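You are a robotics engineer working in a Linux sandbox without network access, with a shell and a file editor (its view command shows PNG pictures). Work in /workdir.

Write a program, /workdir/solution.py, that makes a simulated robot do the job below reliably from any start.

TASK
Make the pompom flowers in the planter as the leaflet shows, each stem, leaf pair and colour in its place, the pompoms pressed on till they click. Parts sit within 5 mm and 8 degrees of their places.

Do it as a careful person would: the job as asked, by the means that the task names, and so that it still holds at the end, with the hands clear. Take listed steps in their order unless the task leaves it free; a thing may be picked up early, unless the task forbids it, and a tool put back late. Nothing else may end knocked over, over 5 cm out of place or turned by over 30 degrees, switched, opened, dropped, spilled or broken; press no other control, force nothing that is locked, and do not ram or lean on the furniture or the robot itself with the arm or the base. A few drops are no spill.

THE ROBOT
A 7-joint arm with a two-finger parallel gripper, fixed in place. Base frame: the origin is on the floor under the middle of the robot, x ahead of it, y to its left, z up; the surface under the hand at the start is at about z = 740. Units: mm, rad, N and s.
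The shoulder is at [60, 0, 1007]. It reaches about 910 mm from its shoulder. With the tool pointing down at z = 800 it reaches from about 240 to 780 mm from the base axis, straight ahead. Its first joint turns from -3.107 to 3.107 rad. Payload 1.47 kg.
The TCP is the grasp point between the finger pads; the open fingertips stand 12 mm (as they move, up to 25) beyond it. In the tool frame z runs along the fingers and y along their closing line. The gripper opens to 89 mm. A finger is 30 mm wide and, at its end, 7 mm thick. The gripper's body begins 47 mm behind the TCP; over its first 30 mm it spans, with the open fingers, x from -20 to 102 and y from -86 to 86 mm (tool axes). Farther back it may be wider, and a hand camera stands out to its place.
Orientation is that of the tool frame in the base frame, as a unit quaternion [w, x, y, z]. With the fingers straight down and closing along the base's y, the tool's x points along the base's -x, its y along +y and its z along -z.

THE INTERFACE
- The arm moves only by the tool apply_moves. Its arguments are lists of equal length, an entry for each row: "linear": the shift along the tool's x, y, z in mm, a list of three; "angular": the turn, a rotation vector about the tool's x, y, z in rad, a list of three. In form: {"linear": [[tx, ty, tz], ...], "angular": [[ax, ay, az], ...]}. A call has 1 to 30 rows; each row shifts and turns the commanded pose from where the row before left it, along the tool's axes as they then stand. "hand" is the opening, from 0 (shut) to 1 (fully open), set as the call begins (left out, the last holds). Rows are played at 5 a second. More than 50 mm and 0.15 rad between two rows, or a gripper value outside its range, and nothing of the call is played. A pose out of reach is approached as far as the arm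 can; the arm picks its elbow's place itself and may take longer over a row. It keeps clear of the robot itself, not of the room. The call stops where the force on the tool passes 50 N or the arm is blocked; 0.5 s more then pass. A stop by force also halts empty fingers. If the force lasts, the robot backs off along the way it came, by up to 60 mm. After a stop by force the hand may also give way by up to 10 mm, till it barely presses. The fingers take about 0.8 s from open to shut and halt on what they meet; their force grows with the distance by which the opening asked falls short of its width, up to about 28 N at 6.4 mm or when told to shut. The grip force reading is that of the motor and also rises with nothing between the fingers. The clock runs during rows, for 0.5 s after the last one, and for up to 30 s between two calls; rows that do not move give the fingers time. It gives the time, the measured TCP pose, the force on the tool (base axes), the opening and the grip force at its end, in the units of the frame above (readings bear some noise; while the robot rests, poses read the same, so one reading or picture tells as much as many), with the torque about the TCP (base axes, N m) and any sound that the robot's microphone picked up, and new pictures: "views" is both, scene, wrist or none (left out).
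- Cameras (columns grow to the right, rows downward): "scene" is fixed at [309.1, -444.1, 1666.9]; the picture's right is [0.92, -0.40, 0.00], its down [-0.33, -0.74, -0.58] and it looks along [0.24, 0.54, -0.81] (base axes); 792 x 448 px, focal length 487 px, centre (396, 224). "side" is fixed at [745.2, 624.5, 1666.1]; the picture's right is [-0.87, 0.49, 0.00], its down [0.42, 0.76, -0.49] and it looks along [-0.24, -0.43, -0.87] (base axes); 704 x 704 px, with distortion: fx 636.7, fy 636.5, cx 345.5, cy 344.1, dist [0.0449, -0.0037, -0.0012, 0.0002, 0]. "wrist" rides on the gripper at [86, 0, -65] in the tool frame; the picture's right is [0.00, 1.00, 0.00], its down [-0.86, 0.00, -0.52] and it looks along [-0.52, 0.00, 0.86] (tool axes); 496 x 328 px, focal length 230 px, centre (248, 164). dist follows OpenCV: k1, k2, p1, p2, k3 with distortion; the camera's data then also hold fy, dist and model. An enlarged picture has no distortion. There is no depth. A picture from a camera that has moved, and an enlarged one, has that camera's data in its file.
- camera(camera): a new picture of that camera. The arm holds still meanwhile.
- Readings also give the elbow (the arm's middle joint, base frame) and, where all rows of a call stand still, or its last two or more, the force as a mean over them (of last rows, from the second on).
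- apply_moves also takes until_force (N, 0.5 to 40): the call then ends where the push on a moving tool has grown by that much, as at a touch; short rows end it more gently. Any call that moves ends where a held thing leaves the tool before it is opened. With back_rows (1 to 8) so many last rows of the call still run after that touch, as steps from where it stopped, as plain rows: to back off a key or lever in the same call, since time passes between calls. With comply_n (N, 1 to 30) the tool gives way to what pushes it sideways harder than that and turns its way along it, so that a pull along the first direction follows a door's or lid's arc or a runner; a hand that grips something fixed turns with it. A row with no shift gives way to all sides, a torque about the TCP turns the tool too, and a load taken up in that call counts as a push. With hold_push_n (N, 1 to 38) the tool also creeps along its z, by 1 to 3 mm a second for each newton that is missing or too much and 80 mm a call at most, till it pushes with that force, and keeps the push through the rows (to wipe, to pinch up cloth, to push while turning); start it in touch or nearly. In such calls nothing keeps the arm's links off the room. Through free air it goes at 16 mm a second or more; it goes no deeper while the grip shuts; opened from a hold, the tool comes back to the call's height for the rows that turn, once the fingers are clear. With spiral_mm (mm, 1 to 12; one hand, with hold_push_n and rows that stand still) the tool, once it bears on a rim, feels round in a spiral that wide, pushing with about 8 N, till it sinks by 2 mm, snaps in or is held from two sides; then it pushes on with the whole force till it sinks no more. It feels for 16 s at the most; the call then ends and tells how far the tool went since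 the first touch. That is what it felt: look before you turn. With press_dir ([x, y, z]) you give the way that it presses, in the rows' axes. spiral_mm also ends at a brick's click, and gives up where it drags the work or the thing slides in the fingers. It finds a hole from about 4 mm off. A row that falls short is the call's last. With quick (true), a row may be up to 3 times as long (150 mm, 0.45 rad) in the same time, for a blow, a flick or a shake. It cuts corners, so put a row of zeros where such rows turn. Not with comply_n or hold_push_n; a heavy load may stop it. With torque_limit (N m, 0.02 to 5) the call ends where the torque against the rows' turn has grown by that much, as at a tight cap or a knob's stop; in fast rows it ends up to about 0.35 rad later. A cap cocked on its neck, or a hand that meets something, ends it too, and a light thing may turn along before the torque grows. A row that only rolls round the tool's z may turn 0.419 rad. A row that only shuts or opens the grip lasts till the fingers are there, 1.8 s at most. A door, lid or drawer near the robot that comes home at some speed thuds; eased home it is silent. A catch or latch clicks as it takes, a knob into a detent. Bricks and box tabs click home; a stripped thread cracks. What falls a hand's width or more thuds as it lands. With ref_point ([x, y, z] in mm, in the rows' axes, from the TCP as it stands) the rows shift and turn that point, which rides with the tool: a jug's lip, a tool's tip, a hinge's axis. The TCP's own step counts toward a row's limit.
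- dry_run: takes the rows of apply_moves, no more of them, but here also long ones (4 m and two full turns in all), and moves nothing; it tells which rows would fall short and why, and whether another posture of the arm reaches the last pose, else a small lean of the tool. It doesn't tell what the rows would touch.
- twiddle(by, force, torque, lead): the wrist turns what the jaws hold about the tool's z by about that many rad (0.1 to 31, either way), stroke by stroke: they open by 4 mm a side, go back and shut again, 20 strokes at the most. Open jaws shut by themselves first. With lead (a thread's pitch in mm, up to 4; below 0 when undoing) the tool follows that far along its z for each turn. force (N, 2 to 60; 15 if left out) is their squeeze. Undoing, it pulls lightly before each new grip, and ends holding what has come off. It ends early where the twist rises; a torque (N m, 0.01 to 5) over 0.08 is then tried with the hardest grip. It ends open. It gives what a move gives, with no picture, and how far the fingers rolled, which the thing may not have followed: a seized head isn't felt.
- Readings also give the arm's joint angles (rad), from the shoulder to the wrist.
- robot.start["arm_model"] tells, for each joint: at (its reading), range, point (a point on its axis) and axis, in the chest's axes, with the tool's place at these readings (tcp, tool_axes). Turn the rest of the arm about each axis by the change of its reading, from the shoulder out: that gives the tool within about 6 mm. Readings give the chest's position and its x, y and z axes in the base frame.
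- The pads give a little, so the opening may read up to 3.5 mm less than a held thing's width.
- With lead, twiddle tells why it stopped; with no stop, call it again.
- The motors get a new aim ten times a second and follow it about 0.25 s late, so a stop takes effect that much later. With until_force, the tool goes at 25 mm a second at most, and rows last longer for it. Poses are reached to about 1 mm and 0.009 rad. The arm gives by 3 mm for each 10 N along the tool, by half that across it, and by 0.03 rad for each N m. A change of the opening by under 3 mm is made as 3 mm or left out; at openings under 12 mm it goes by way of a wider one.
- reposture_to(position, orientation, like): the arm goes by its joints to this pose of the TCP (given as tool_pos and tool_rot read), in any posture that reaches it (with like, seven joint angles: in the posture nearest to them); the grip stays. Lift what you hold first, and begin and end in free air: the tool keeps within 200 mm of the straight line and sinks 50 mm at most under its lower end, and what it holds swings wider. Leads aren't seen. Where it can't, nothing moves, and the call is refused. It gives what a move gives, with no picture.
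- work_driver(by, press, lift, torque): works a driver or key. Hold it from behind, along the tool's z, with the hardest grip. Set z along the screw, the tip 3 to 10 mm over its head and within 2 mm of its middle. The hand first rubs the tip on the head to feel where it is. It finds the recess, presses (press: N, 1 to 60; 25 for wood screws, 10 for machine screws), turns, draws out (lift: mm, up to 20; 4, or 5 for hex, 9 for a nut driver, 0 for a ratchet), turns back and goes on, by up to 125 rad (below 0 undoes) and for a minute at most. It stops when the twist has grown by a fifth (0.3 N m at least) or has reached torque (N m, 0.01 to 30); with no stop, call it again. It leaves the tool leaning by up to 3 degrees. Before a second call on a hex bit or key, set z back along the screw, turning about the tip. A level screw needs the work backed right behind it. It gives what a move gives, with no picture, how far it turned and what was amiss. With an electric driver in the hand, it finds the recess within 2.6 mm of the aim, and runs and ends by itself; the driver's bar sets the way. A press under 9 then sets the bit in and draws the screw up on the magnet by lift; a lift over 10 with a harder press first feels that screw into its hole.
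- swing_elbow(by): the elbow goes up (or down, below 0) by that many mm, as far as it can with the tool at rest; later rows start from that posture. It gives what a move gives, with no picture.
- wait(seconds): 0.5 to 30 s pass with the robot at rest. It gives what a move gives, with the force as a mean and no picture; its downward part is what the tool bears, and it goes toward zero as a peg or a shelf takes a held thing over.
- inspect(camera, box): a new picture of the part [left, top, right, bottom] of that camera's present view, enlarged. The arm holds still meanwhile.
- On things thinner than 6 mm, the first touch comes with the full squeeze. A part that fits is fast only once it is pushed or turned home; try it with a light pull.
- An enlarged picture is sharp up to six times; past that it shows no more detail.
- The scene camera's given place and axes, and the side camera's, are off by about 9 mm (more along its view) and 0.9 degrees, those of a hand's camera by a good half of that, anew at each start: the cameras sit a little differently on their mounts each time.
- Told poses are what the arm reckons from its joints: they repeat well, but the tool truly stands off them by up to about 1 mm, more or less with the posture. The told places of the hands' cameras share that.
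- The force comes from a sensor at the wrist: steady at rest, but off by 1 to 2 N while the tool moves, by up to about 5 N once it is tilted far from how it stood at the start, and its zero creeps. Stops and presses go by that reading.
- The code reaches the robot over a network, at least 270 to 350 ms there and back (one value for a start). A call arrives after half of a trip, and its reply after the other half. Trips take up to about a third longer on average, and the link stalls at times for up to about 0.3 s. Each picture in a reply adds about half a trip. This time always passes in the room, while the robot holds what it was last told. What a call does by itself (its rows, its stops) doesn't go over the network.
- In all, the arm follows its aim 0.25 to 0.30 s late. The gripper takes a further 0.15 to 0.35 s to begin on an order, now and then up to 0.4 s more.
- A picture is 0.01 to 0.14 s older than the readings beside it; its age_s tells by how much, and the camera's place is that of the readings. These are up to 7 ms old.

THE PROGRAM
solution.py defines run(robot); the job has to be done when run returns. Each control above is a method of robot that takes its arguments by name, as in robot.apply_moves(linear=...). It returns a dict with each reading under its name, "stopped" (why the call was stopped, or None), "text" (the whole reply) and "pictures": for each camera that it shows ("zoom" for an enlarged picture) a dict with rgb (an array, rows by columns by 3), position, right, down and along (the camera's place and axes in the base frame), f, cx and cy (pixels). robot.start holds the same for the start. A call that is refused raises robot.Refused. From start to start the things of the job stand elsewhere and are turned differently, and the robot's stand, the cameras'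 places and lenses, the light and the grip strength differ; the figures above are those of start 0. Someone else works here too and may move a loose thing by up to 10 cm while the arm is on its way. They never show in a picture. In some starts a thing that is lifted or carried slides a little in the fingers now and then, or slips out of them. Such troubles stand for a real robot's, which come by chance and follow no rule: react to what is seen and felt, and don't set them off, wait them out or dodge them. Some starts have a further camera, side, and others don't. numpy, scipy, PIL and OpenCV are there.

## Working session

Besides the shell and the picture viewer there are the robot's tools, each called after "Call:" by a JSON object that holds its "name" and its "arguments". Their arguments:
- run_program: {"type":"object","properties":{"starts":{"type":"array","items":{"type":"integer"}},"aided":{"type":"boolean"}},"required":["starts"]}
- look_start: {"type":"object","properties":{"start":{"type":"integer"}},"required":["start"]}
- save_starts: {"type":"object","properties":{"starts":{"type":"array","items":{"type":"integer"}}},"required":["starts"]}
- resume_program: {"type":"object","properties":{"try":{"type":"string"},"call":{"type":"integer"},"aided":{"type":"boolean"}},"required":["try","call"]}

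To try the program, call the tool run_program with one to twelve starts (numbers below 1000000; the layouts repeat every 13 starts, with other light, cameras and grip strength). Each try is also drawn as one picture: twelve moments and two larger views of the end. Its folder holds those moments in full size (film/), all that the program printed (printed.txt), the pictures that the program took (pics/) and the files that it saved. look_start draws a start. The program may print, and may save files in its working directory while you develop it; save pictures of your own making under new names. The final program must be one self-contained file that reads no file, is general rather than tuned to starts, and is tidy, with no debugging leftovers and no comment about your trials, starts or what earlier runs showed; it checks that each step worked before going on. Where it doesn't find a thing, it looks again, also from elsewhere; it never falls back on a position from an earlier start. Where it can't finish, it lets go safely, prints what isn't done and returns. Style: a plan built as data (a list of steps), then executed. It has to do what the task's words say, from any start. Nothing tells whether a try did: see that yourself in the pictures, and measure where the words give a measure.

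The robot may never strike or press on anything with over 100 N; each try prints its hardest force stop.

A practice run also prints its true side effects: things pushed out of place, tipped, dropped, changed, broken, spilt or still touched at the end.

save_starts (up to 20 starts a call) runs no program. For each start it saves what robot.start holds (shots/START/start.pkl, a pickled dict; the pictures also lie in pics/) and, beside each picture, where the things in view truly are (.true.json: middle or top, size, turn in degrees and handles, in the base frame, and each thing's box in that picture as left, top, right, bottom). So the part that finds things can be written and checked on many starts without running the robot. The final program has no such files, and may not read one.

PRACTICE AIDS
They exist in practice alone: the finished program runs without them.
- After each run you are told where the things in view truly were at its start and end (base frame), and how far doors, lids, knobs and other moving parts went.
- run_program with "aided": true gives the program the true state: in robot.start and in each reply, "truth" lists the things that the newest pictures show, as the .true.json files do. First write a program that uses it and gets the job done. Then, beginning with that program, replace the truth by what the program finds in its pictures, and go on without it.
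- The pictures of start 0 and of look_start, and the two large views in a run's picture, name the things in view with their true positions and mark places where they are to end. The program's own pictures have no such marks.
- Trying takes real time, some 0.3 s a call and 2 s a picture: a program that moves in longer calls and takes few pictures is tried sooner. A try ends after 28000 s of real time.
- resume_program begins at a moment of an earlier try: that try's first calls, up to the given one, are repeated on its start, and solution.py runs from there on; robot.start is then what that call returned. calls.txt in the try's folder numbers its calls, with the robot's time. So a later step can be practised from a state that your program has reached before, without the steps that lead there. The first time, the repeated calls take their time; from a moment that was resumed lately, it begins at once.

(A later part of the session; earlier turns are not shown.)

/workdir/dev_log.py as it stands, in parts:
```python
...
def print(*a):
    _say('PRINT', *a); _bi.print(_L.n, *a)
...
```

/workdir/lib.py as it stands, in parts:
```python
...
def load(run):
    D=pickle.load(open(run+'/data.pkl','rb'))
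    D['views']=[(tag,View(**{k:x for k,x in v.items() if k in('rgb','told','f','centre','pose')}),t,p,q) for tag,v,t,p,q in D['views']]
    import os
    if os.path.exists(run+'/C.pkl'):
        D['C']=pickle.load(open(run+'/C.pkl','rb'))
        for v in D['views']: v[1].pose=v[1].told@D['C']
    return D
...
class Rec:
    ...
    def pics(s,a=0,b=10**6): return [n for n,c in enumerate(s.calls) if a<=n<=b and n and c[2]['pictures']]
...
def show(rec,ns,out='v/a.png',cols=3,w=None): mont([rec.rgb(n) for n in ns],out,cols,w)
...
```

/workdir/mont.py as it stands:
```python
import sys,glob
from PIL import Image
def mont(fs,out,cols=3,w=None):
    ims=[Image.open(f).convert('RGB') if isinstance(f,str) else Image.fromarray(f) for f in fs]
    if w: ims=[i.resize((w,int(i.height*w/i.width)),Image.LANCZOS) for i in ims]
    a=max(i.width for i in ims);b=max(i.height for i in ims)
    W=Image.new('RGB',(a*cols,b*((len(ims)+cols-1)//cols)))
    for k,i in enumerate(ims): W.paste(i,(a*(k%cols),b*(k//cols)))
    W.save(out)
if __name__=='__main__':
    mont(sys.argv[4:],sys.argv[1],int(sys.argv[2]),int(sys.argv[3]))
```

```bash
cd /workdir && cat src/p9* dev_log.py lib.py res.py lg.sh ed.py
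```

```text
# ---------------------------------------------------------------- building the flowers

# Where a part that doesn't go in at once is tried next, along the tool's x and y.
FEELING = [(0, 0), (0, 0), (1.6, 0), (-1.6, 0), (0, 1.6), (0, -1.6), (3.2, 0), (-3.2, 0)]


class Builder:
    """Carries out the steps of the plan."""

    def __init__(self, robot):
        self.scene = Scene()
        self.arm = Arm(robot, self.scene.solids)
        self.eye = Eye(self.arm)
        self.finder = Finder(self.eye, self.scene)
        self.planner = Planner(self.arm, self.scene)
        self.hand = Hand(self.finder, self.planner)
        self.clicked = set()
        self.turns, self.troubles = Counter(), Counter()

    def yaw_error(self, step):
        return wrap(azimuth(self.scene.planted[step][:3, 0]) - step.yaw * DEG, np.pi)

    def done(self, step):
        if step not in self.scene.planted:
            return False
        if step.kind is LEAF:
            return abs(self.yaw_error(step)) < min(3.5 + 0.25 * self.turns[step], 6.5) * DEG
        return step.kind in STEMS or step in self.clicked

    def advance(self, step):
        """Does the next thing that the step lacks."""
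        if step not in self.scene.planted:
            self.clicked.discard(step)
            self.fetch(step)
            self.mount(step)
        elif step.kind is LEAF:
            self.turn_flower(step)
        else:
            self.press(step)

    def work_through(self, steps):
        """Works till the steps are done and a look at the whole row bears it out. False if it gives up."""
        checked = False
        while True:
            step = next((step for step in steps if not self.done(step)), None)
            if step is None and checked:
                return True
            if self.troubles[step] > 7:
                return False
            try:
                if self.scene.stale:
                    self.hand.free()
                    self.finder.survey()
                elif step:
                    self.advance(step)
                else:
                    self.finder.check_row()
                checked = step is None
            except (Trouble, self.arm.robot.Refused) as trouble:
                print(f"{step or 'checking the row'}: {trouble}")
                self.troubles[step] += 1
                self.scene.stale, checked = True, False

    def hover_height(self, kind, grip):
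        """How high a part so held must stay for the camera to see the place below it; None if none will do."""
        heights = np.array([40, 55, 75, 100.0])
        balls = np.vstack([balls_in_view(grip.width), carried(grip.hold, kind.balls)])
        seen = self.eye.sees(apply(grip.hold, -np.outer(heights, UP)), 1.0, balls)
        return heights[seen.argmax()] if seen.any() else None

    def places(self, step):
        """A function that gives, for a grip, tool poses that put the part in its place, and their costs.
        A leaf pair may be let go a little early; it slides down the rest of the way."""
        if step.kind is LEAF:
            yaws, lifts = np.array(list(product((0, np.pi), (0.5, 6, 13, 20)))).T
        else:
            yaws, lifts = np.arange(0, 360, 10) * DEG, np.zeros(36)
        poses = self.scene.planter @ step.place @ pose(turn(np.outer(yaws, UP)), np.outer(lifts, UP))
        return lambda grip: (poses @ inv(grip.hold), lifts / 8)

    def fetch(self, step):
        """Takes a part for the step, in a grip that it can be mounted with."""
        kind = step.kind
        for _ in range(5):
            part = self.finder.locate(kind)
            picks = self.planner.picks(part, RISE)
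            fit = [replace(grip, cost=grip.cost + height / 60) for grip in picks
                   if grip.firm and (kind not in POMPOMS or part.tilt < 0.01)
                   and (height := self.hover_height(kind, grip))]
            if grip := self.planner.choose(fit, self.places(step), step.stroke + 40):
                return self.hand.take(part, grip)
            self.hand.rearrange(part, picks)
        raise Trouble(f"the {kind.name} can't be stood up")

    def aim(self, step, view):
        """Where the view shows the hole or the stem's end, and the way up from there; None if it doesn't."""
        scene, palette = self.scene, self.finder.palette
        if step.kind in STEMS:
            rim = hole_rim(scene.planter, step.hole)
            pixel = find_hole(view, palette, rim, 5)
            return None if pixel is None else (view.at_height(pixel, rim[2]) + 0.8 * UP, UP)
        stem = step.stem.kind
        foot = scene.planter @ step.stem.place
        fit = self.finder.refit(Thing(stem, foot), [view], 5, (1.5, 1.5, 0.3, 0.03, 0.03, 1e-5), frame=pose(p=foot[:3, 3]))
        return (apply(fit.pose, stem.length * UP), fit.pose[:3, 2]) if fit.share > 0.5 else None

    def line_up(self, step):
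        """Holds the part upright over its place. Gives the entry, the way up from it, and how far
        above its place the part is to be let go."""
        arm, hand, scene = self.arm, self.hand, self.scene
        for _ in range(5):
            tools, costs = self.places(step)(hand.grip)
            place = apply(scene.planter, step.place[:3, 3])
            over_it = norm((hand.load.pose[:3, 3] - place)[:2]) < 20
            costs = costs + over_it * 3 * norm(rotvec(tools[:, :3, :3] @ arm.pose[:3, :3].T))
            _, tool = self.planner.best_place(hand.grip, tools, costs, step.stroke + 40)
            if tool is None:
                raise Trouble(f"the {step.kind.name} can't be brought to its place in this grip")
            lift = (tool @ hand.grip.hold)[2, 3] - place[2]
            if not over_it:
                arm.travel(shifted(tool, (SKY - arm.lowest(tool)) * UP))
                if not self.finder.planter_in_place(self.eye.picture()):
                    self.finder.find_planter_again()
                    continue
            arm.travel(shifted(tool, (step.stroke - lift + (self.hover_height(step.kind, hand.grip) or 55)) * UP))
            view = self.eye.close_up(np.vstack([hand.load.points, place + step.stroke * UP,
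                                                hole_rim(scene.planter, step.hole)]), 8)
            hand.gauge(view)
            target = self.aim(step, view)
            if target is None:
                self.finder.find_planter_again()
            elif step.kind in POMPOMS or hand.load.tilt < 1.5 * DEG:
                return *target, lift
        raise Trouble(f"the {step.kind.name} can't be lined up with its place")

    def lower(self, entry, axis, stroke):
        """Lowers the load onto the entry and on, gently; a part that has gone in gets a firmer push.
        Gives how deep it went."""
        arm, hand = self.arm, self.hand
        arm.ease(hand.grip.hold[:3, 3], entry)
        for force in (4, 10):
            depth = (entry - hand.load.pose[:3, 3]) @ axis
            stopped = arm.shift((depth - stroke) * axis, 2, until_force=force)["stopped"]
            depth = (entry - hand.load.pose[:3, 3]) @ axis
            if hand.empty:
                raise Trouble(f"the {hand.kind.name} slipped out of the fingers")
            if not stopped or not 5 < depth < stroke - 5:
                break
        return depth

    def mount(self, step):
        """Puts the held part in its place, lets go and looks whether it is there."""
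        arm, hand, scene, snaps = self.arm, self.hand, self.scene, self.arm.snaps
        for x, y in FEELING:
            entry, axis, lift = self.line_up(step)
            entry = entry + arm.pose[:3, :2] @ [x, y] * [1, 1, 0]
            stroke = step.stroke - lift + 2 * (step.kind in STEMS)
            depth = self.lower(entry, axis, stroke)
            if depth > stroke - 6:
                break
            if depth < 4:
                hand.felt = inv(arm.pose) @ shifted(arm.pose @ hand.felt, (depth - 0.5) * UP)
            arm.shift((depth + 15) * axis, 3, until_force=8)
        else:
            raise Trouble(f"the {step.kind.name} doesn't go on")
        scene.planted[step] = step.place
        if step.kind in POMPOMS and arm.snaps > snaps:
            self.clicked.add(step)
        hand.let_go(depth + 45)
        self.confirm(step)

    def confirm(self, step):
        view = self.eye.close_up(self.scene.planted_part(step).points, 15)
        if not (self.finder.inspect(step, [view]) or self.finder.inspect_closely(step)):
            raise Trouble(f"the {step.kind.name} isn't seen in its place")

    def press(self, step):
        """Presses a pompom down with the shut fingers, each time harder, till it clicks."""
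        arm, snaps = self.arm, self.arm.snaps
        top = self.scene.planted_part(step).centre + (POMPOM_RADIUS + CLICK_STROKE) * UP
        tools = pose(hand_down(np.arange(0, 360, 10) * DEG), top + (fingertip(0) + 8) * UP)
        costs = norm(rotvec(tools[:, :3, :3] @ arm.pose[:3, :3].T))
        _, tool = self.planner.best_place(Grip(np.eye(4), 0, 0), tools, costs, 20)
        if tool is None:
            raise Trouble(f"the {step.kind.name} can't be reached from above")
        arm.jaws(0)
        arm.travel(shifted(tool, 8 * UP))
        arm.ease(fingertip(0) * UP, top + 2 * UP)
        for force in (12, 24, 38):
            if arm.snaps == snaps:
                arm.shift(-(apply(arm.pose, fingertip(0) * UP)[2] - top[2] + 8 + 0.3 * force) * UP, 1, until_force=force)
        arm.shift(60 * UP, 5)
        if arm.snaps == snaps:
            raise Trouble(f"the {step.kind.name} doesn't click")
        self.clicked.add(step)
        self.confirm(step)

    def turn_flower(self, step):
        """A leaf pair that has swung aside is turned back with its stem, by the top of the flower."""
        arm, scene = self.arm, self.scene
        self.turns[step] += 1
        if self.turns[step] > 20:
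            raise Trouble("the leaves don't stay as they are turned")
        top = scene.flower(step.hole)[-1]
        part = scene.planted_part(step.stem if top is step else top)
        grip = min(self.planner.picks(part, RISE), key=lambda grip: grip.cost, default=None)
        if grip is None:
            raise Trouble("the flower can't be gripped")
        about = pose(p=self.hand.close_on(part, grip).centre)
        arm.line(about @ pose(turn(-self.yaw_error(step) * UP)) @ inv(about) @ arm.pose, until_force=8)
        self.hand.let_go(RISE + 20)
        if not self.finder.inspect_closely(step):
            raise Trouble("the leaves aren't seen")


def run(robot):
    builder = Builder(robot)
    arm = builder.arm
    arm.square_up(pose(hand_down(np.pi / 2 * np.sign(-arm.joints[6])), [480, arm.pose[1, 3] / 2, SKY + 110]))
    for count in accumulate(map(len, PANELS)):
        if not builder.work_through(PLAN[:count]):
            break
    try:
        builder.hand.free()
    except (Trouble, robot.Refused) as trouble:
        print(f"The hand isn't free: {trouble}")
    undone = [str(step) for step in PLAN if not builder.done(step)]
    print("Not done: " + ", ".join(undone) if undone else "All five flowers are built.")


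# ================= development logging (not part of the solution)
import pickle as _pk, time as _tm, traceback as _tb, functools as _ft, builtins as _bi
np.set_printoptions(precision=1, suppress=True, linewidth=200)
class _L:
    out = None; n = 0; truth = []; t = 0; pics = 0; views = {}
def _say(*a):
    if _L.out: _bi.print('%4d %5.0f' % (_L.n, _L.t), *a, file=_L.out, flush=True)
def print(*a):
    _say('PRINT', *a); _bi.print(_L.n, *a)
def _tr(r):
    t = r.get('truth')
    if t is None: return
    t = t['things'] if isinstance(t, dict) else t
    if t: _L.truth = t
class _Proxy:
    def __init__(self, robot, record=True):
        self._r = robot; self.start = robot.start; self.Refused = robot.Refused; _tr(robot.start)
        self._f = _L.rec = open('rec.pkl', 'wb') if record else None
        self._dump('start', {}, robot.start)
    def _dump(self, name, kw, r):
        if not self._f: return
        r = dict(r); r['pictures'] = {k: {**p, 'rgb': None} for k, p in (r.get('pictures') or {}).items()}
        _pk.dump((name, kw, r), self._f); self._f.flush()
    def __getattr__(self, name):
        def call(**kw):
            r = getattr(self._r, name)(**kw); _L.n += 1; _L.t = r.get('t', _L.t); _tr(r); self._dump(name, kw, r)
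            _L.pics += bool(r.get('pictures'))
            heard = [l for l in r['text'].splitlines() if l.startswith('heard')]
            if r.get('stopped') or heard:
                _say('   !', np.array(r['tool_pos']), 'F', r['wrist_force'], 'op', r['opening'], (r['stopped'] or '')[:110], *heard)
            return r
        return call
def _true(part, k=None):
    name = 'pompom head' if part.kind in POMPOMS else part.kind.name
    c = [t for t in _L.truth if t['name'] == name]
    if not c: return ''
    t = min(c, key=lambda t: norm(part.centre - t['centre']))
    s = ' err%s tilt %s' % (part.centre - t['centre'], t['tilt'])
    return s + (' dyaw %.1f' % (wrap(azimuth(part.pose[:3, 0]) - t['yaw'] * DEG, np.pi) / DEG) if part.kind is LEAF else '')
def _d(x):
    if isinstance(x, Thing): return '<%s %s tilt %.1f%s%s>' % (x.kind.name, x.centre, x.tilt / DEG, ' yaw %.0f' % (azimuth(x.pose[:3, 0]) / DEG) if x.kind not in POMPOMS + STEMS else '', _true(x))
    if isinstance(x, Grip): return '<grip w%.0f o%.0f cost %.1f at %s axis %s>' % (x.width, x.opening, x.cost, x.hold[:3, 3], np.round(x.hold[:3, 2] * 100))
    if isinstance(x, Kind): return x.name
    if isinstance(x, View): return 'V%d' % getattr(x, 'n', 0)
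    if isinstance(x, Fit): return '<fit %.2f>' % x.share
    if isinstance(x, (list, tuple)): return '[' + ' '.join(_d(y) for y in x[:16]) + ']'
    if isinstance(x, np.ndarray): return str(x[:3, 3]) if x.shape == (4, 4) else str(x) if x.size < 5 else 'array%s' % (x.shape,)
    if isinstance(x, float): return '%.2f' % x
    if type(x).__name__ == 'Step': return '%s@%d' % (x.kind.name, x.hole)
    if callable(x): return 'f'
    return str(x)[:60]
def _trace(cls, names):
    for name in names.split():
        if not hasattr(cls, name): continue
        def wrap_(f, name=name):
            @_ft.wraps(f)
            def g(self, *a, **k):
                t0 = _tm.process_time(); n0 = _L.n
                try: r = f(self, *a, **k)
                except Exception as e:
                    _say(name, *map(_d, a), 'RAISED', repr(e)[:150]); raise
                _say(name, *map(_d, a), '->', _d(r), '(from %d, cpu %.1f)' % (n0, _tm.process_time() - t0)); return r
            return g
        setattr(cls, name, wrap_(getattr(cls, name)))
_view_of = Eye.view_of
def _vo(self, picture):
    v = _view_of(self, picture); v.n = _L.n
    if _L.rec: _pk.dump(('view', dict(n=_L.n, told=v.told, f=v.f, centre=v.centre, pose=v.pose, tool=self.arm.pose, opening=self.arm.opening, load=self.arm.load), None), _L.rec); _L.rec.flush()
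    return v
Eye.view_of = _vo
_refit = Finder.refit
def _rf(self, part, views, reach, trust, **o):
    f = _refit(self, part, views, reach, trust, **o)
    if len(views) == 1 or part.kind is LEAF:
        new = Thing(part.kind, f.pose)
        _say('    refit%d' % len(views), 'share %.2f len %.0f' % (f.share, f.length), 'moved', new.centre - part.centre, 'turned', rotvec(f.pose[:3, :3] @ part.pose[:3, :3].T) / DEG, _d(new))
    return f
Finder.refit = _rf
import io as _io, base64 as _b64, zlib as _zl
_OBJ = [*STEMS, LEAF, *POMPOMS, PLANTER, LEAFLET, *BOARDS, *PLAN]
_CLS = dict(Thing=Thing, Solid=Solid, Palette=Palette)
class _Pk(_pk.Pickler):
    def persistent_id(self, o):
        for k, c in _CLS.items():
            if o is c: return k
        return next((i for i, x in enumerate(_OBJ) if x is o), None)
class _Up(_pk.Unpickler):
    def persistent_load(self, i): return _CLS[i] if isinstance(i, str) else _OBJ[i]
def _save(b):
    if not _L.rec or b.hand.kind: return
    f = _io.BytesIO(); _Pk(f).dump((b.scene.__dict__, b.eye.correction, b.finder.palette, b.finder.surveys, b.clicked))
    _pk.dump(('state', dict(n=_L.n, data=_b64.b85encode(_zl.compress(f.getvalue()))), None), _L.rec); _L.rec.flush()
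_STATE = None
_init = Builder.__init__
def _bi2(self, robot):
    _init(self, robot); _L.builder = self
    if _STATE:
        d, self.eye.correction, self.finder.palette, self.finder.surveys, self.clicked = _Up(_io.BytesIO(_zl.decompress(_b64.b85decode(_STATE)))).load()
        self.scene.__dict__.update(d); self.arm.square_up = lambda T: None
        work = self.work_through
        self.work_through = lambda steps: all(map(self.done, steps)) and len(steps) < len(PLAN) or work(steps)
Builder.__init__ = _bi2
_adv = Builder.advance
def _ad(self, step):
    _save(self); _say('== advance', _d(step), 'turn %.1f' % (self.yaw_error(step) / DEG) if step.kind is LEAF and step in self.scene.planted else ''); return _adv(self, step)
Builder.advance = _ad
_loc = Finder.locate
def _lo(self, kind):
    _save(_L.builder); return _loc(self, kind)
Finder.locate = _lo
_trace(Finder, 'survey calibrate examine locate orient inspect check_row find_planter_again planter_in_place')
_trace(Planner, 'choose')
if 'Hand' in globals():
    _trace(Hand, 'take lay_down rearrange free')
    _trace(Builder, 'lower press aim')
_run = run
def run(robot, record=True):
    _L.out = open('log.txt', 'w'); t0 = _tm.time()
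    try: _run(_Proxy(robot, record))
    except Exception:
        _say(_tb.format_exc()); _bi.print(_tb.format_exc()[-600:])
        if not record: raise
    _save(_L.builder); _bi.print('turns', sum(_L.builder.turns.values()), 'calls', _L.n, 'pics', _L.pics, 'sim %.0f real %.0f cpu %.0f' % (_L.t, _tm.time() - t0, _tm.process_time()))
import pickle,glob,sys,time
from mont import mont
for _f in sorted(glob.glob('/workdir/src/p*.py')): exec(compile(open(_f).read(),_f,'exec'))
np.set_printoptions(precision=2,suppress=True,linewidth=170)
def load(run):
    D=pickle.load(open(run+'/data.pkl','rb'))
    D['views']=[(tag,View(**{k:x for k,x in v.items() if k in('rgb','told','f','centre','pose')}),t,p,q) for tag,v,t,p,q in D['views']]
    import os
    if os.path.exists(run+'/C.pkl'):
        D['C']=pickle.load(open(run+'/C.pkl','rb'))
        for v in D['views']: v[1].pose=v[1].told@D['C']
    return D
RUNS=sorted(glob.glob('runs/009_start*'))+['runs/008_start9']
def draw(v,T,pieces,k=2,col=(255,0,0),im=None):
    if im is None: im=cv2.resize(v.rgb,None,fx=k,fy=k,interpolation=cv2.INTER_CUBIC)
    p,n=outline(v,T,pieces,0.8)
    for u in (v.project(apply(T,p))+.5)*k-.5: cv2.circle(im,tuple(int(round(a)) for a in u),1,col,-1)
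    return im
def blinded(v,p,opening=89):
    b=hand_balls(opening);b=b[b[:,2]>-50]+[0,0,0,2.5];v.blind=v.blot(carried(p,b));return v

from PIL import Image
import os
class Rec:
    def __init__(s,run):
        s.run=run if '/' in run else 'runs/'+run; s.calls=[]; s.meta={}; s.states={}
        f=open(s.run+'/rec.pkl','rb')
        while True:
            try: name,kw,r=pickle.load(f)
            except EOFError: break
            if name=='view': s.meta[kw['n']]=kw
            elif name=='state': s.states[kw['n']]=kw['data']
            else: s.calls.append((name,kw,r))
        s.C=np.eye(4)
        if s.meta: m=s.meta[max(s.meta)]; s.C=inv(m['told'])@m['pose']
    def rgb(s,n,cam=None):
        if not hasattr(s,'files'):
            fs=sorted(glob.glob(s.run+'/pics/*.png'),key=lambda f:int(os.path.basename(f).split('_')[0]))
            fs=[f for f in fs if int(os.path.basename(f).split('_')[0])>0]; ns=s.pics()
            if len(fs)!=len(ns): print('pics',len(fs),'calls with pictures',len(ns))
            s.files=dict(zip(ns,fs))
        return np.array(Image.open(s.files[n]).convert('RGB'))
    def reply(s,n):
        r=dict(s.calls[n][2]); r['pictures']={k:{**p,'rgb':s.rgb(n,k) if n else None} for k,p in r['pictures'].items()}; return r
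    def last(s,n):
        while 'opening' not in s.calls[n][2]: n-=1
        return s.calls[n][2]
    def tool(s,n):
        r=s.last(n);w,x,y,z=r['tool_rot'];return pose(Rotation.from_quat([x,y,z,w]).as_matrix(),r['tool_pos'])
    def view(s,n,load=True):
        r=s.reply(n); v=View.of(list(r['pictures'].values())[0],s.C); v.n=n
        b=hand_balls(s.last(n)['opening']);b=b[b[:,2]>-50]
        if load and n in s.meta: b=np.vstack([b,s.meta[n]['load']])
        v.blind=v.blot(carried(s.tool(n),b+[0,0,0,2])); return v
    def pics(s,a=0,b=10**6): return [n for n,c in enumerate(s.calls) if a<=n<=b and n and c[2]['pictures']]
    def truth(s,n):
        t=s.calls[n][2].get('truth'); return t['things'] if isinstance(t,dict) else t
    def palette(s): return Palette([s.view(n) for n in s.pics()[1:5]])
    def recalibrate(s):
        P=s.pics();pal=s.palette();W=[n for n in P[1:] if s.calls[n][0]=='camera' and n<16]
        pl=find_planter([s.view(n) for n in W],pal);s.C=np.eye(4)
        s.C,s.planter=calibrate([s.view(n) for n in P if W[-1]<n<=W[-1]+12 and s.calls[n][0]=='inspect'][:5],pal,pl)
class Replay:
    """Feeds a record back to the program."""
    class Refused(Exception): pass
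    class End(BaseException): pass
    def __init__(s,rec,upto=10**6): s.rec=rec;s.n=0;s.upto=upto;s.start=rec.reply(0)
    def __getattr__(s,name):
        def call(**kw):
            s.n+=1
            if s.n>min(s.upto,len(s.rec.calls)-1) or s.rec.calls[s.n][0]!=name: raise Replay.End(s.n,name)
            return s.rec.reply(s.n)
        return call
def show(rec,ns,out='v/a.png',cols=3,w=None): mont([rec.rgb(n) for n in ns],out,cols,w)
import io,base64,zlib,types
def state(R,n):
    """A builder-like namespace with the scene saved at or before call n."""
    OBJ=[*STEMS,LEAF,*POMPOMS,PLANTER,LEAFLET,*BOARDS,*PLAN];CLS=dict(Thing=Thing,Solid=Solid,Palette=Palette)
    class Up(pickle.Unpickler):
        def persistent_load(s,i): return CLS[i] if isinstance(i,str) else OBJ[i]
    n=max(k for k in R.states if k<=n)
    d,C,pal,_,clicked=Up(io.BytesIO(zlib.decompress(base64.b85decode(R.states[n])))).load()
    class Robot:
        start=R.reply(0)
        def camera(s,**k): return R.reply(1)
    b=Builder(Robot());b.scene.__dict__.update(d);b.eye.correction=C;b.finder.palette=pal;b.clicked=clicked;b.arm.note(R.last(n));return b
"""res.py RUN N [dev files]: builds solution.py with the state saved at or before call N"""
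import sys,subprocess
exec(open('/workdir/lib.py').read())
R=Rec(sys.argv[1]);n=max(k for k in R.states if k<=int(sys.argv[2]))
open('/workdir/dev_state.py','w').write('_STATE = %r\n'%R.states[n])
subprocess.run(['./mk.sh','dev_log.py','dev_state.py']+sys.argv[3:]);print('resume at call',n)
#!/bin/bash
# lg.sh run from to [pattern to drop]
awk -v a=$2 -v b=$3 '$1>=a && $1<=b' runs/$1/log.txt | grep -v "${4:-refit[23]\|examine\|orient\|planter_in_place.*True\|inspect.*True\| do .*None}" | sed -E 's/choose \[.*\] f [0-9.]+ /choose /; s/(rearrange <[^>]*>) \[.*\] (->|RAISED)/\1 \2/; s/stopped in row [0-9]+: the force on the tool changed by as much as was asked; the commanded pose now lies on the r[a-z ]*/touch/; s/, cpu 0\.[0-9]\)/)/; s/ +/ /g' | cut -c1-${W:-190}
def sub(f,a,b,n=1):
    f='/workdir/src/'+f if f[0]=='p' else '/workdir/'+f
    s=open(f).read(); assert s.count(a)>=1,(f,a); open(f,'w').write(s.replace(a,b) if n==0 else s.replace(a,b,n))
def cut(f,a,b,new):
    f='/workdir/src/'+f if f[0]=='p' else '/workdir/'+f
    s=open(f).read(); i=s.index(a); j=s.index(b,i+1) if b else len(s); open(f,'w').write(s[:i]+new+s[j:])
```

```bash
cd /workdir && ls shots | tr '\n' ' '; ls runs | tr '\n' ' '; ls runs/018_start7 | head -20; ls shots/1 shots/1/pics; python - <<'E'
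import json,glob
for s in sorted(int(x.split('/')[-1]) for x in glob.glob('shots/*')):
    seen={}
    for f in glob.glob(f'shots/{s}/**/*.true.json',recursive=True):
        d=json.load(open(f)); d=d['things'] if isinstance(d,dict) else d
        for t in d: seen[(t['name'],tuple(t.get('centre',t.get('top',[]))))]=t
    print(s,len(seen),[(t['name'],[round(v) for v in t['centre']],t['tilt']) for t in seen.values() if t.get('tilt',0)>3])
E
```

```text
0 1 10 11 12 2 3 4 5 6 7 8 9 002_start0 003_start0 004_start1 004_start22 004_start4 004_start7 005_start8 005_start9 006_start9 007_start9 008_start9 009_start0 009_start1 009_start11 009_start18 009_start2 009_start20 009_start29 009_start4 009_start6 009_start8 010_start0 011_start0 012_start0 013_start0 014_start0 015_start0 016_start0 016_start2 016_start8 016_start9 017_start0 017_start3 018_start0 018_start10 018_start12 018_start3 018_start5 018_start7 019_start7 020_start7 021_start7 calls.txt
film
film.png
log.txt
pics
printed.txt
rec.pkl
solution.py
shots/1:
pics
start.pkl

shots/1/pics:
000_scene.json
000_scene.png
000_scene.true.json
000_side.json
000_side.png
000_side.true.json
000_wrist.json
000_wrist.png
000_wrist.true.json
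0 16 []
1 16 [('leaf pair', [649, 302, 755], 89), ('leaf pair', [648, 160, 749], 89)]
2 16 [('pompom head', [657, -350, 767], 60)]
3 15 []
4 16 [('leaf pair', [469, 264, 749], 89), ('leaf pair', [572, 38, 749], 89), ('pompom head', [491, -631, 761], 90)]
5 16 [('leaf pair', [621, 489, 751], 4), ('leaf pair', [589, 240, 749], 89)]
6 16 [('pompom head', [708, -94, 761], 120), ('pompom head', [513, -390, 761], 90)]
7 15 [('pompom head', [778, -55, 761], 91), ('pompom head', [627, -449, 761], 90)]
8 16 [('pompom head', [730, -73, 761], 147), ('pompom head', [542, -107, 761], 59), ('pompom head', [374, -349, 761], 90), ('pompom head', [555, -463, 761], 59)]
9 16 [('leaf pair', [557, 127, 749], 139), ('leaf pair', [640, 387, 752], 28), ('pompom head', [574, -169, 761], 90), ('pompom head', [791, -343, 760], 180)]
10 16 [('pompom head', [559, -89, 761], 90)]
11 15 [('leaf pair', [563, 237, 749], 89), ('leaf pair', [565, 492, 749], 89), ('pompom head', [405, -368, 760], 180)]
12 16 [('pompom head', [561, -546, 761], 90)]
```

```bash
cd /workdir && cat mont.py; cat runs/018_start7/printed.txt | head -30; W=230 ./lg.sh 018_start7 0 700 | head -120
```

```text
import sys,glob
from PIL import Image
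def mont(fs,out,cols=3,w=None):
    ims=[Image.open(f).convert('RGB') if isinstance(f,str) else Image.fromarray(f) for f in fs]
    if w: ims=[i.resize((w,int(i.height*w/i.width)),Image.LANCZOS) for i in ims]
    a=max(i.width for i in ims);b=max(i.height for i in ims)
    W=Image.new('RGB',(a*cols,b*((len(ims)+cols-1)//cols)))
    for k,i in enumerate(ims): W.paste(i,(a*(k%cols),b*(k//cols)))
    W.save(out)
if __name__=='__main__':
    mont(sys.argv[4:],sys.argv[1],int(sys.argv[2]),int(sys.argv[3]))
146 short stem at hole 3: the short stem doesn't go on
216 short stem at hole 3: the short stem can't be taken where it lies
363 short stem at hole 3: the short stem can't be taken where it lies
574 short stem at hole 3: no short stem is found
745 short stem at hole 3: the short stem can't be taken where it lies
808 short stem at hole 3: the short stem can't be taken where it lies
873 short stem at hole 3: the short stem can't be taken where it lies
930 short stem at hole 3: the short stem can't be taken where it lies
933 Not done: short stem at hole 3, medium stem at hole 1, medium stem at hole 5, long stem at hole 2, long stem at hole 4, leaf pair at hole 1, leaf pair at hole 5, leaf pair at hole 2, leaf pair at hole 4, blue pompom at hole 3, yellow pompom at hole 1, orange pompom at hole 5, pink pompom at hole 2, red pompom at hole 4
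turns 0 calls 933 pics 419 sim 2191 real 1089 cpu 160
 5 7 free -> None (from 2)
 23 56 calibrate [495.7 32.3 790. ] -> [497.8 33.3 789.7] (from 13)
 25 60 LEAFLET V25
 29 71 check_row -> None (from 29)
 59 140 survey -> None (from 5, cpu 11.9)
 59 140 == advance short stem@0 
 65 155 locate short stem -> <short stem [666.4 327. 790.6] tilt 0.1 err[0.4 0. 0.6] tilt 0> (from 59)
 65 155 choose -> <grip w8 o25 cost 2.0 at [ 0. -0. 81.1] axis [ 0. -0. -100.]> (from 65)
 70 171 refit1 share 0.97 len 93 moved [ 0.5 0.6 -0. ] turned [-0. 0. 0.1] <short stem [666.9 327.6 790.6] tilt 0.1 err[0.9 0.6 0.6] tilt 0>
 76 182 take <short stem [666.4 327. 790.6] tilt 0.1 err[ 0.4 0. -50.4] tilt 0> <grip w8 o25 cost 2.0 at [ 0. -0. 81.1] axis [ 0. -0. -100.]> -> None (from 65)
 81 195 refit1 share 0.65 len 122 moved [-0.5 0.5 -0.2] turned [-0.1 0.9 0. ] <short stem [496.7 35.1 873.5] tilt 1.0 err[ 0.7 1.1 -0.5] tilt 0>
 81 195 aim short stem@0 V81 -> [[497.9 33.6 789.7] [0. 0. 1.]] (from 81)
 85 202 ! [499.2 32.2 869. ] F [-0.5, 0.4, -0.2] op 8.1 touch
 85 202 lower [497.9 33.6 789.7] [0. 0. 1.] 26.00 -> 1.47 (from 81)
 89 206 refit1 share 0.68 len 118 moved [-0.3 0.3 -0.2] turned [0. 0.5 0. ] <short stem [497.8 33.1 874.8] tilt 0.2 err[0.8 1.1 0.8] tilt 0>
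 89 206 aim short stem@0 V89 -> [[497.9 33.4 789.7] [0. 0. 1.]] (from 89)
 93 213 ! [497.8 33.3 868.7] F [-0.4, 0.4, -0.2] op 8.1 touch
 93 213 lower [497.9 33.4 789.7] [0. 0. 1.] 26.00 -> 0.80 (from 89)
 97 218 refit1 share 0.64 len 116 moved [-0.1 0.6 -0.2] turned [-0.1 0.2 0. ] <short stem [497.6 33.5 874.1] tilt 0.5 err[1.6 0.5 1.1] tilt 1>
 97 218 aim short stem@0 V97 -> [[498. 33.6 789.7] [0. 0. 1.]] (from 97)
 101 224 ! [498.7 32.9 868.9] F [-0.3, 0.6, -0.4] op 8.1 touch
 101 224 lower [499.6 33.6 789.7] [0. 0. 1.] 26.00 -> 0.32 (from 97)
 105 229 refit1 share 0.66 len 116 moved [-0.7 0.4 -0. ] turned [-0.2 1.3 0. ] <short stem [497.1 33.1 874.2] tilt 1.0 err[1.1 1.1 1.2] tilt 1>
 105 229 aim short stem@0 V105 -> [[497.8 33.6 789.7] [0. 0. 1.]] (from 105)
 109 236 ! [496.8 32.9 870.4] F [-0.5, 0.4, 0.0] op 8.1 touch
 109 236 lower [496.2 33.5 789.7] [0. 0. 1.] 26.00 -> -1.17 (from 105)
 113 240 refit1 share 0.72 len 122 moved [-1.6 0.2 -0. ] turned [-0.1 2.7 0. ] <short stem [496.8 33.7 873.1] tilt 1.7 err[ 0.8 0.7 -0.9] tilt 2>
 113 240 aim short stem@0 V113 -> [[498. 33.4 789.7] [0. 0. 1.]] (from 113)
 115 243 refit1 share 0.67 len 122 moved [-1.7 0.4 0.1] turned [-0.1 2.8 0. ] <short stem [498.4 33.7 874.2] tilt 0.1 err[ 0.4 0.7 -0.8] tilt 0>
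 115 243 aim short stem@0 V115 -> [[497.6 33.4 789.7] [0. 0. 1.]] (from 115)
 119 250 ! [497.3 31.4 869.2] F [-0.4, 0.6, 0.0] op 8.1 touch
 119 250 lower [497.7 31.8 789.7] [0. 0. 1.] 26.00 -> 1.46 (from 115)
 123 254 refit1 share 0.54 len 118 moved [-0.6 0.4 -0.2] turned [-0.1 1.1 0. ] <short stem [498.8 32.5 875.7] tilt 1.7 err[1.8 0.5 0.7] tilt 1>
 123 254 refit1 share 0.74 len 110 moved [-2.1 0.4 -2.8] turned [-0.1 5.1 0.1] <short stem [497.3 32.6 873. ] tilt 2.3 err[ 0.3 0.6 -2. ] tilt 1>
 123 254 aim short stem@0 V123 -> [[497.8 33.3 789.7] [0. 0. 1.]] (from 123)
 125 257 refit1 share 0.74 len 114 moved [ 0.1 0.1 -0.1] turned [ 0.1 -0.2 0. ] <short stem [497.5 33.8 874.1] tilt 0.5 err[ 0.5 0.8 -2.9] tilt 2>
 125 257 aim short stem@0 V125 -> [[497.9 33.4 789.7] [0. 0. 1.]] (from 125)
 129 264 ! [495.3 33.4 869.3] F [-0.5, 0.6, 0.1] op 8.1 touch
 129 264 lower [497.8 35. 789.7] [0. 0. 1.] 26.00 -> 3.45 (from 125)
 133 269 refit1 share 0.68 len 118 moved [ 0.4 -0.2 -0.4] turned [-0.1 -0.5 -0. ] <short stem [499. 32.8 876.9] tilt 0.5 err[ 1. 0.8 -0.1] tilt 1>
 133 269 aim short stem@0 V133 -> [[498. 33.4 789.7] [0. 0. 1.]] (from 133)
 137 276 ! [499.1 33.7 870.2] F [-0.8, 0.7, 0.5] op 8.1 touch
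 137 276 lower [501.2 33.6 789.7] [0. 0. 1.] 26.00 -> -0.07 (from 133)
 141 280 refit1 share 0.64 len 112 moved [ 0. 0.1 -0.1] turned [-0.1 -0. -0. ] <short stem [498.3 34.3 873.8] tilt 0.5 err[ 0.3 0.3 -0.2] tilt 0>
 141 280 aim short stem@0 V141 -> [[497.9 33.5 789.7] [0. 0. 1.]] (from 141)
 145 287 ! [493.7 32.7 870.2] F [-0.2, 0.2, -0.1] op 8.1 touch
 145 287 lower [494.7 33.3 789.7] [0. 0. 1.] 26.00 -> 0.21 (from 141)
 146 289 PRINT short stem at hole 3: the short stem doesn't go on
 150 312 ! [ 314.2 -396.3 787.6] F [-1.3, 0.8, 0.0] op 8.1 touch
 153 317 lay_down -> None (from 147)
 153 317 free -> None (from 146)
 168 360 check_row -> None (from 168)
 174 373 inspect short stem@0 [V170 V172 V174] -> False (from 174)
 210 454 survey -> None (from 153, cpu 9.2)
 210 454 == advance short stem@0 
 216 469 locate short stem -> <short stem [ 334.1 -384.1 743.2] tilt 90.4 err[ 1.1 0.9 -1.8] tilt 90> (from 210)
 216 469 choose -> None (from 216)
 216 469 choose -> None (from 216)
 216 469 rearrange <short stem [ 334.1 -384.1 743.2] tilt 90.4 err[ 1.1 0.9 -1.8] tilt 90> RAISED Trouble("the short stem can't be taken where it lies")
 216 469 PRINT short stem at hole 3: the short stem can't be taken where it lies
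 219 474 free -> None (from 216)
 231 507 check_row -> None (from 231)
 237 521 inspect short stem@0 [V233 V235 V237] -> False (from 237)
 265 583 survey -> None (from 219, cpu 8.1)
 265 583 == advance short stem@0 
 277 615 check_row -> None (from 277)
 283 628 inspect short stem@0 [V279 V281 V283] -> False (from 283)
 308 684 survey -> None (from 265, cpu 7.5)
 323 724 check_row -> None (from 323)
 329 738 inspect short stem@0 [V325 V327 V329] -> False (from 329)
 357 806 survey -> None (from 308, cpu 9.5)
 363 822 locate short stem -> <short stem [ 334. -384.8 745.4] tilt 90.6 err[1. 0.2 0.4] tilt 90> (from 265, cpu 17.7)
 363 822 choose -> None (from 363)
 363 822 choose -> None (from 363)
 363 822 rearrange <short stem [ 334. -384.8 745.4] tilt 90.6 err[1. 0.2 0.4] tilt 90> RAISED Trouble("the short stem can't be taken where it lies")
 363 822 PRINT short stem at hole 3: the short stem can't be taken where it lies
 366 826 free -> None (from 363)
 378 859 check_row -> None (from 378)
 384 871 inspect short stem@0 [V380 V382 V384] -> False (from 384)
 418 948 survey -> None (from 366, cpu 11.5)
 418 948 == advance short stem@0 
 430 982 check_row -> None (from 430)
 436 994 inspect short stem@0 [V432 V434 V436] -> False (from 436)
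 470 1070 survey -> None (from 418, cpu 10.9)
 484 1108 check_row -> None (from 484)
 490 1121 inspect short stem@0 [V486 V488 V490] -> False (from 490)
 526 1204 survey -> None (from 470, cpu 10.1)
 538 1238 check_row -> None (from 538)
 544 1250 inspect short stem@0 [V540 V542 V544] -> False (from 544)
 574 1321 survey -> None (from 526, cpu 9.1)
 574 1321 locate short stem RAISED Trouble('no short stem is found')
 574 1321 PRINT short stem at hole 3: no short stem is found
 577 1325 free -> None (from 574)
 589 1357 check_row -> None (from 589)
 595 1371 inspect short stem@0 [V591 V593 V595] -> False (from 595)
 631 1456 survey -> None (from 577, cpu 11.4)
 631 1456 == advance short stem@0 
 646 1500 check_row -> None (from 646)
 652 1512 inspect short stem@0 [V648 V650 V652] -> False (from 652)
 690 1605 survey -> None (from 631, cpu 11.6)
```

```bash
cd /workdir && W=230 ./lg.sh 018_start7 200 365 'refit\|inspect' | grep -v check_row | cut -c1-230; cat > t26.py <<'E'
exec(open('lib.py').read())
R=Rec('018_start7')
ns=R.pics(210,216)+R.pics(265,271)+R.pics(357,363)
print(ns)
show(R,ns,w=400)
E
python t26.py
```

```text
 204 442 examine [650.9 267.2 810. ] 125 -> [[<leaf pair [674.2 271.9 750.4] tilt 0.0 yaw -145 err[1.2 0.9 0.4] tilt 0 dyaw -0.3> <medium stem [611.7 317.6 807.1] tilt 0.0 err[0.7 0.6 0.1] tilt 0>] [V200 V202 V204]] (from 198)
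 210 454 examine [729.6 339.2 810. ] 125 -> [[<leaf pair [674.2 271.4 750.4] tilt 0.0 yaw -145 err[1.2 0.4 0.4] tilt 0 dyaw -0.1> <long stem [721.8 337.8 823.6] tilt 0.2 err[0.8 0.8 0.6] tilt 0>] [V206 V208 V210]] (from 204)
 210 454 survey -> None (from 153, cpu 9.2)
 210 454 == advance short stem@0 
 216 469 examine [ 333.7 -384.9 743.7] 74.83 -> [[<short stem [ 334.1 -384.1 743.2] tilt 90.4 err[ 1.1 0.9 -1.8] tilt 90>] [V212 V214 V216]] (from 210)
 216 469 locate short stem -> <short stem [ 334.1 -384.1 743.2] tilt 90.4 err[ 1.1 0.9 -1.8] tilt 90> (from 210)
 216 469 choose -> None (from 216)
 216 469 choose -> None (from 216)
 216 469 rearrange <short stem [ 334.1 -384.1 743.2] tilt 90.4 err[ 1.1 0.9 -1.8] tilt 90> RAISED Trouble("the short stem can't be taken where it lies")
 216 469 PRINT short stem at hole 3: the short stem can't be taken where it lies
 219 474 free -> None (from 216)
 243 533 examine [ 379.3 -361. 810. ] 125 -> [[] [V239 V241 V243]] (from 237)
 249 546 examine [527.5 304.1 810. ] 125 -> [[<leaf pair [543.9 359.4 756.4] tilt 0.0 yaw -10 err[0.9 0.4 0.4] tilt 0 dyaw 0.3> <long stem [501.6 297. 823.6] tilt 0.6 err[0.6 1. 0.6] tilt 0> <medium stem [611.9 317.6 807.1] tilt 0
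 253 556 examine [595.7 426.1 810. ] 125 -> [[<leaf pair [612.5 442.5 756.4] tilt 0.0 yaw -126 err[0.5 0.5 0.4] tilt 0 dyaw 0.5> <leaf pair [499.9 450.9 756.4] tilt 0.0 yaw -90 err[-0.1 -0.1 0.4] tilt 0 dyaw -0.8> <leaf pair [543.
 259 570 examine [650.4 259.2 810. ] 125 -> [[<leaf pair [673.7 271.5 750.4] tilt 0.0 yaw 35 err[0.7 0.5 0.4] tilt 0 dyaw -0.4> <medium stem [612.4 317.3 807.1] tilt 0.1 err[1.4 0.3 0.1] tilt 0>] [V255 V257 V259]] (from 253)
 265 583 examine [724.7 341. 810. ] 125 -> [[<leaf pair [674.1 271.3 750.4] tilt 0.0 yaw -145 err[1.1 0.3 0.4] tilt 0 dyaw -0.0> <long stem [722. 338.5 823.6] tilt 0.1 err[1. 1.5 0.6] tilt 0>] [V261 V263 V265]] (from 259, cpu 1.2)
 265 583 survey -> None (from 219, cpu 8.1)
 265 583 == advance short stem@0 
 289 642 examine [530.9 314.8 810. ] 125 -> [[<leaf pair [543.5 359.7 756.4] tilt 0.0 yaw 170 err[0.5 0.7 0.4] tilt 0 dyaw 0.3> <long stem [502. 297. 823.6] tilt 0.1 err[1. 1. 0.6] tilt 0> <medium stem [612. 317.8 807.1] tilt 0.1 
 295 654 examine [506.2 437.6 810. ] 125 -> [[<leaf pair [544.1 359.4 756.4] tilt 0.0 yaw 171 err[1.1 0.4 0.4] tilt 0 dyaw 0.8> <leaf pair [500.2 451.3 756.4] tilt 0.0 yaw -89 err[0.2 0.3 0.4] tilt 0 dyaw -0.2> <leaf pair [612.5 4
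 301 668 examine [727. 341.1 810. ] 125 -> [[<leaf pair [674.3 271.5 750.4] tilt 0.0 yaw -145 err[1.3 0.5 0.4] tilt 0 dyaw -0.5> <long stem [721. 338.9 823.6] tilt 0.1 err[0. 1.9 0.6] tilt 0>] [V297 V299 V301]] (from 295)
 308 684 examine [ 377.3 -362.4 810. ] 125 -> [[] [V303 V305 V308]] (from 301)
 308 684 survey -> None (from 265, cpu 7.5)
 335 751 examine [535.1 320. 810. ] 125 -> [[<leaf pair [543.2 359.6 756.4] tilt 0.0 yaw 171 err[0.2 0.6 0.4] tilt 0 dyaw 0.9> <long stem [500.9 297.2 823.6] tilt 0.5 err[-0.1 1.2 0.6] tilt 0> <medium stem [610.9 318.3 807.1] tilt
 339 760 examine [651.4 267.5 810. ] 125 -> [[<leaf pair [673.8 271.8 750.4] tilt 0.0 yaw -146 err[0.8 0.8 0.4] tilt 0 dyaw -0.6> <medium stem [556.6 306.8 807.1] tilt 0.3 err[0.6 0.8 0.1] tilt 0> <medium stem [611.6 317.5 807.1] 
 345 775 examine [498.6 455.2 810. ] 125 -> [[<leaf pair [612.2 442.9 756.4] tilt 0.0 yaw -126 err[0.2 0.9 0.4] tilt 0 dyaw 0.4> <leaf pair [500. 451.2 756.4] tilt 0.0 yaw -90 err[0. 0.2 0.4] tilt 0 dyaw -0.8>] [V341 V343 V345]] (
 351 789 examine [729.4 339. 810. ] 125 -> [[<long stem [722. 338.2 823.6] tilt 0.1 err[1. 1.2 0.6] tilt 0>] [V347 V349 V351]] (from 345, cpu 1.2)
 357 806 examine [ 374.3 -361. 810. ] 125 -> [[<short stem [ 333.7 -384.2 744. ] tilt 90.5 err[ 0.7 0.8 -1. ] tilt 90>] [V353 V355 V357]] (from 351)
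 357 806 survey -> None (from 308, cpu 9.5)
 363 822 examine [ 333.7 -384.2 744. ] 74.83 -> [[<short stem [ 334. -384.8 745.4] tilt 90.6 err[1. 0.2 0.4] tilt 90>] [V359 V361 V363]] (from 357)
 363 822 locate short stem -> <short stem [ 334. -384.8 745.4] tilt 90.6 err[1. 0.2 0.4] tilt 90> (from 265, cpu 17.7)
 363 822 choose -> None (from 363)
 363 822 choose -> None (from 363)
 363 822 rearrange <short stem [ 334. -384.8 745.4] tilt 90.6 err[1. 0.2 0.4] tilt 90> RAISED Trouble("the short stem can't be taken where it lies")
 363 822 PRINT short stem at hole 3: the short stem can't be taken where it lies
[210, 212, 214, 216, 265, 267, 269, 271, 357, 359, 361, 363]
```

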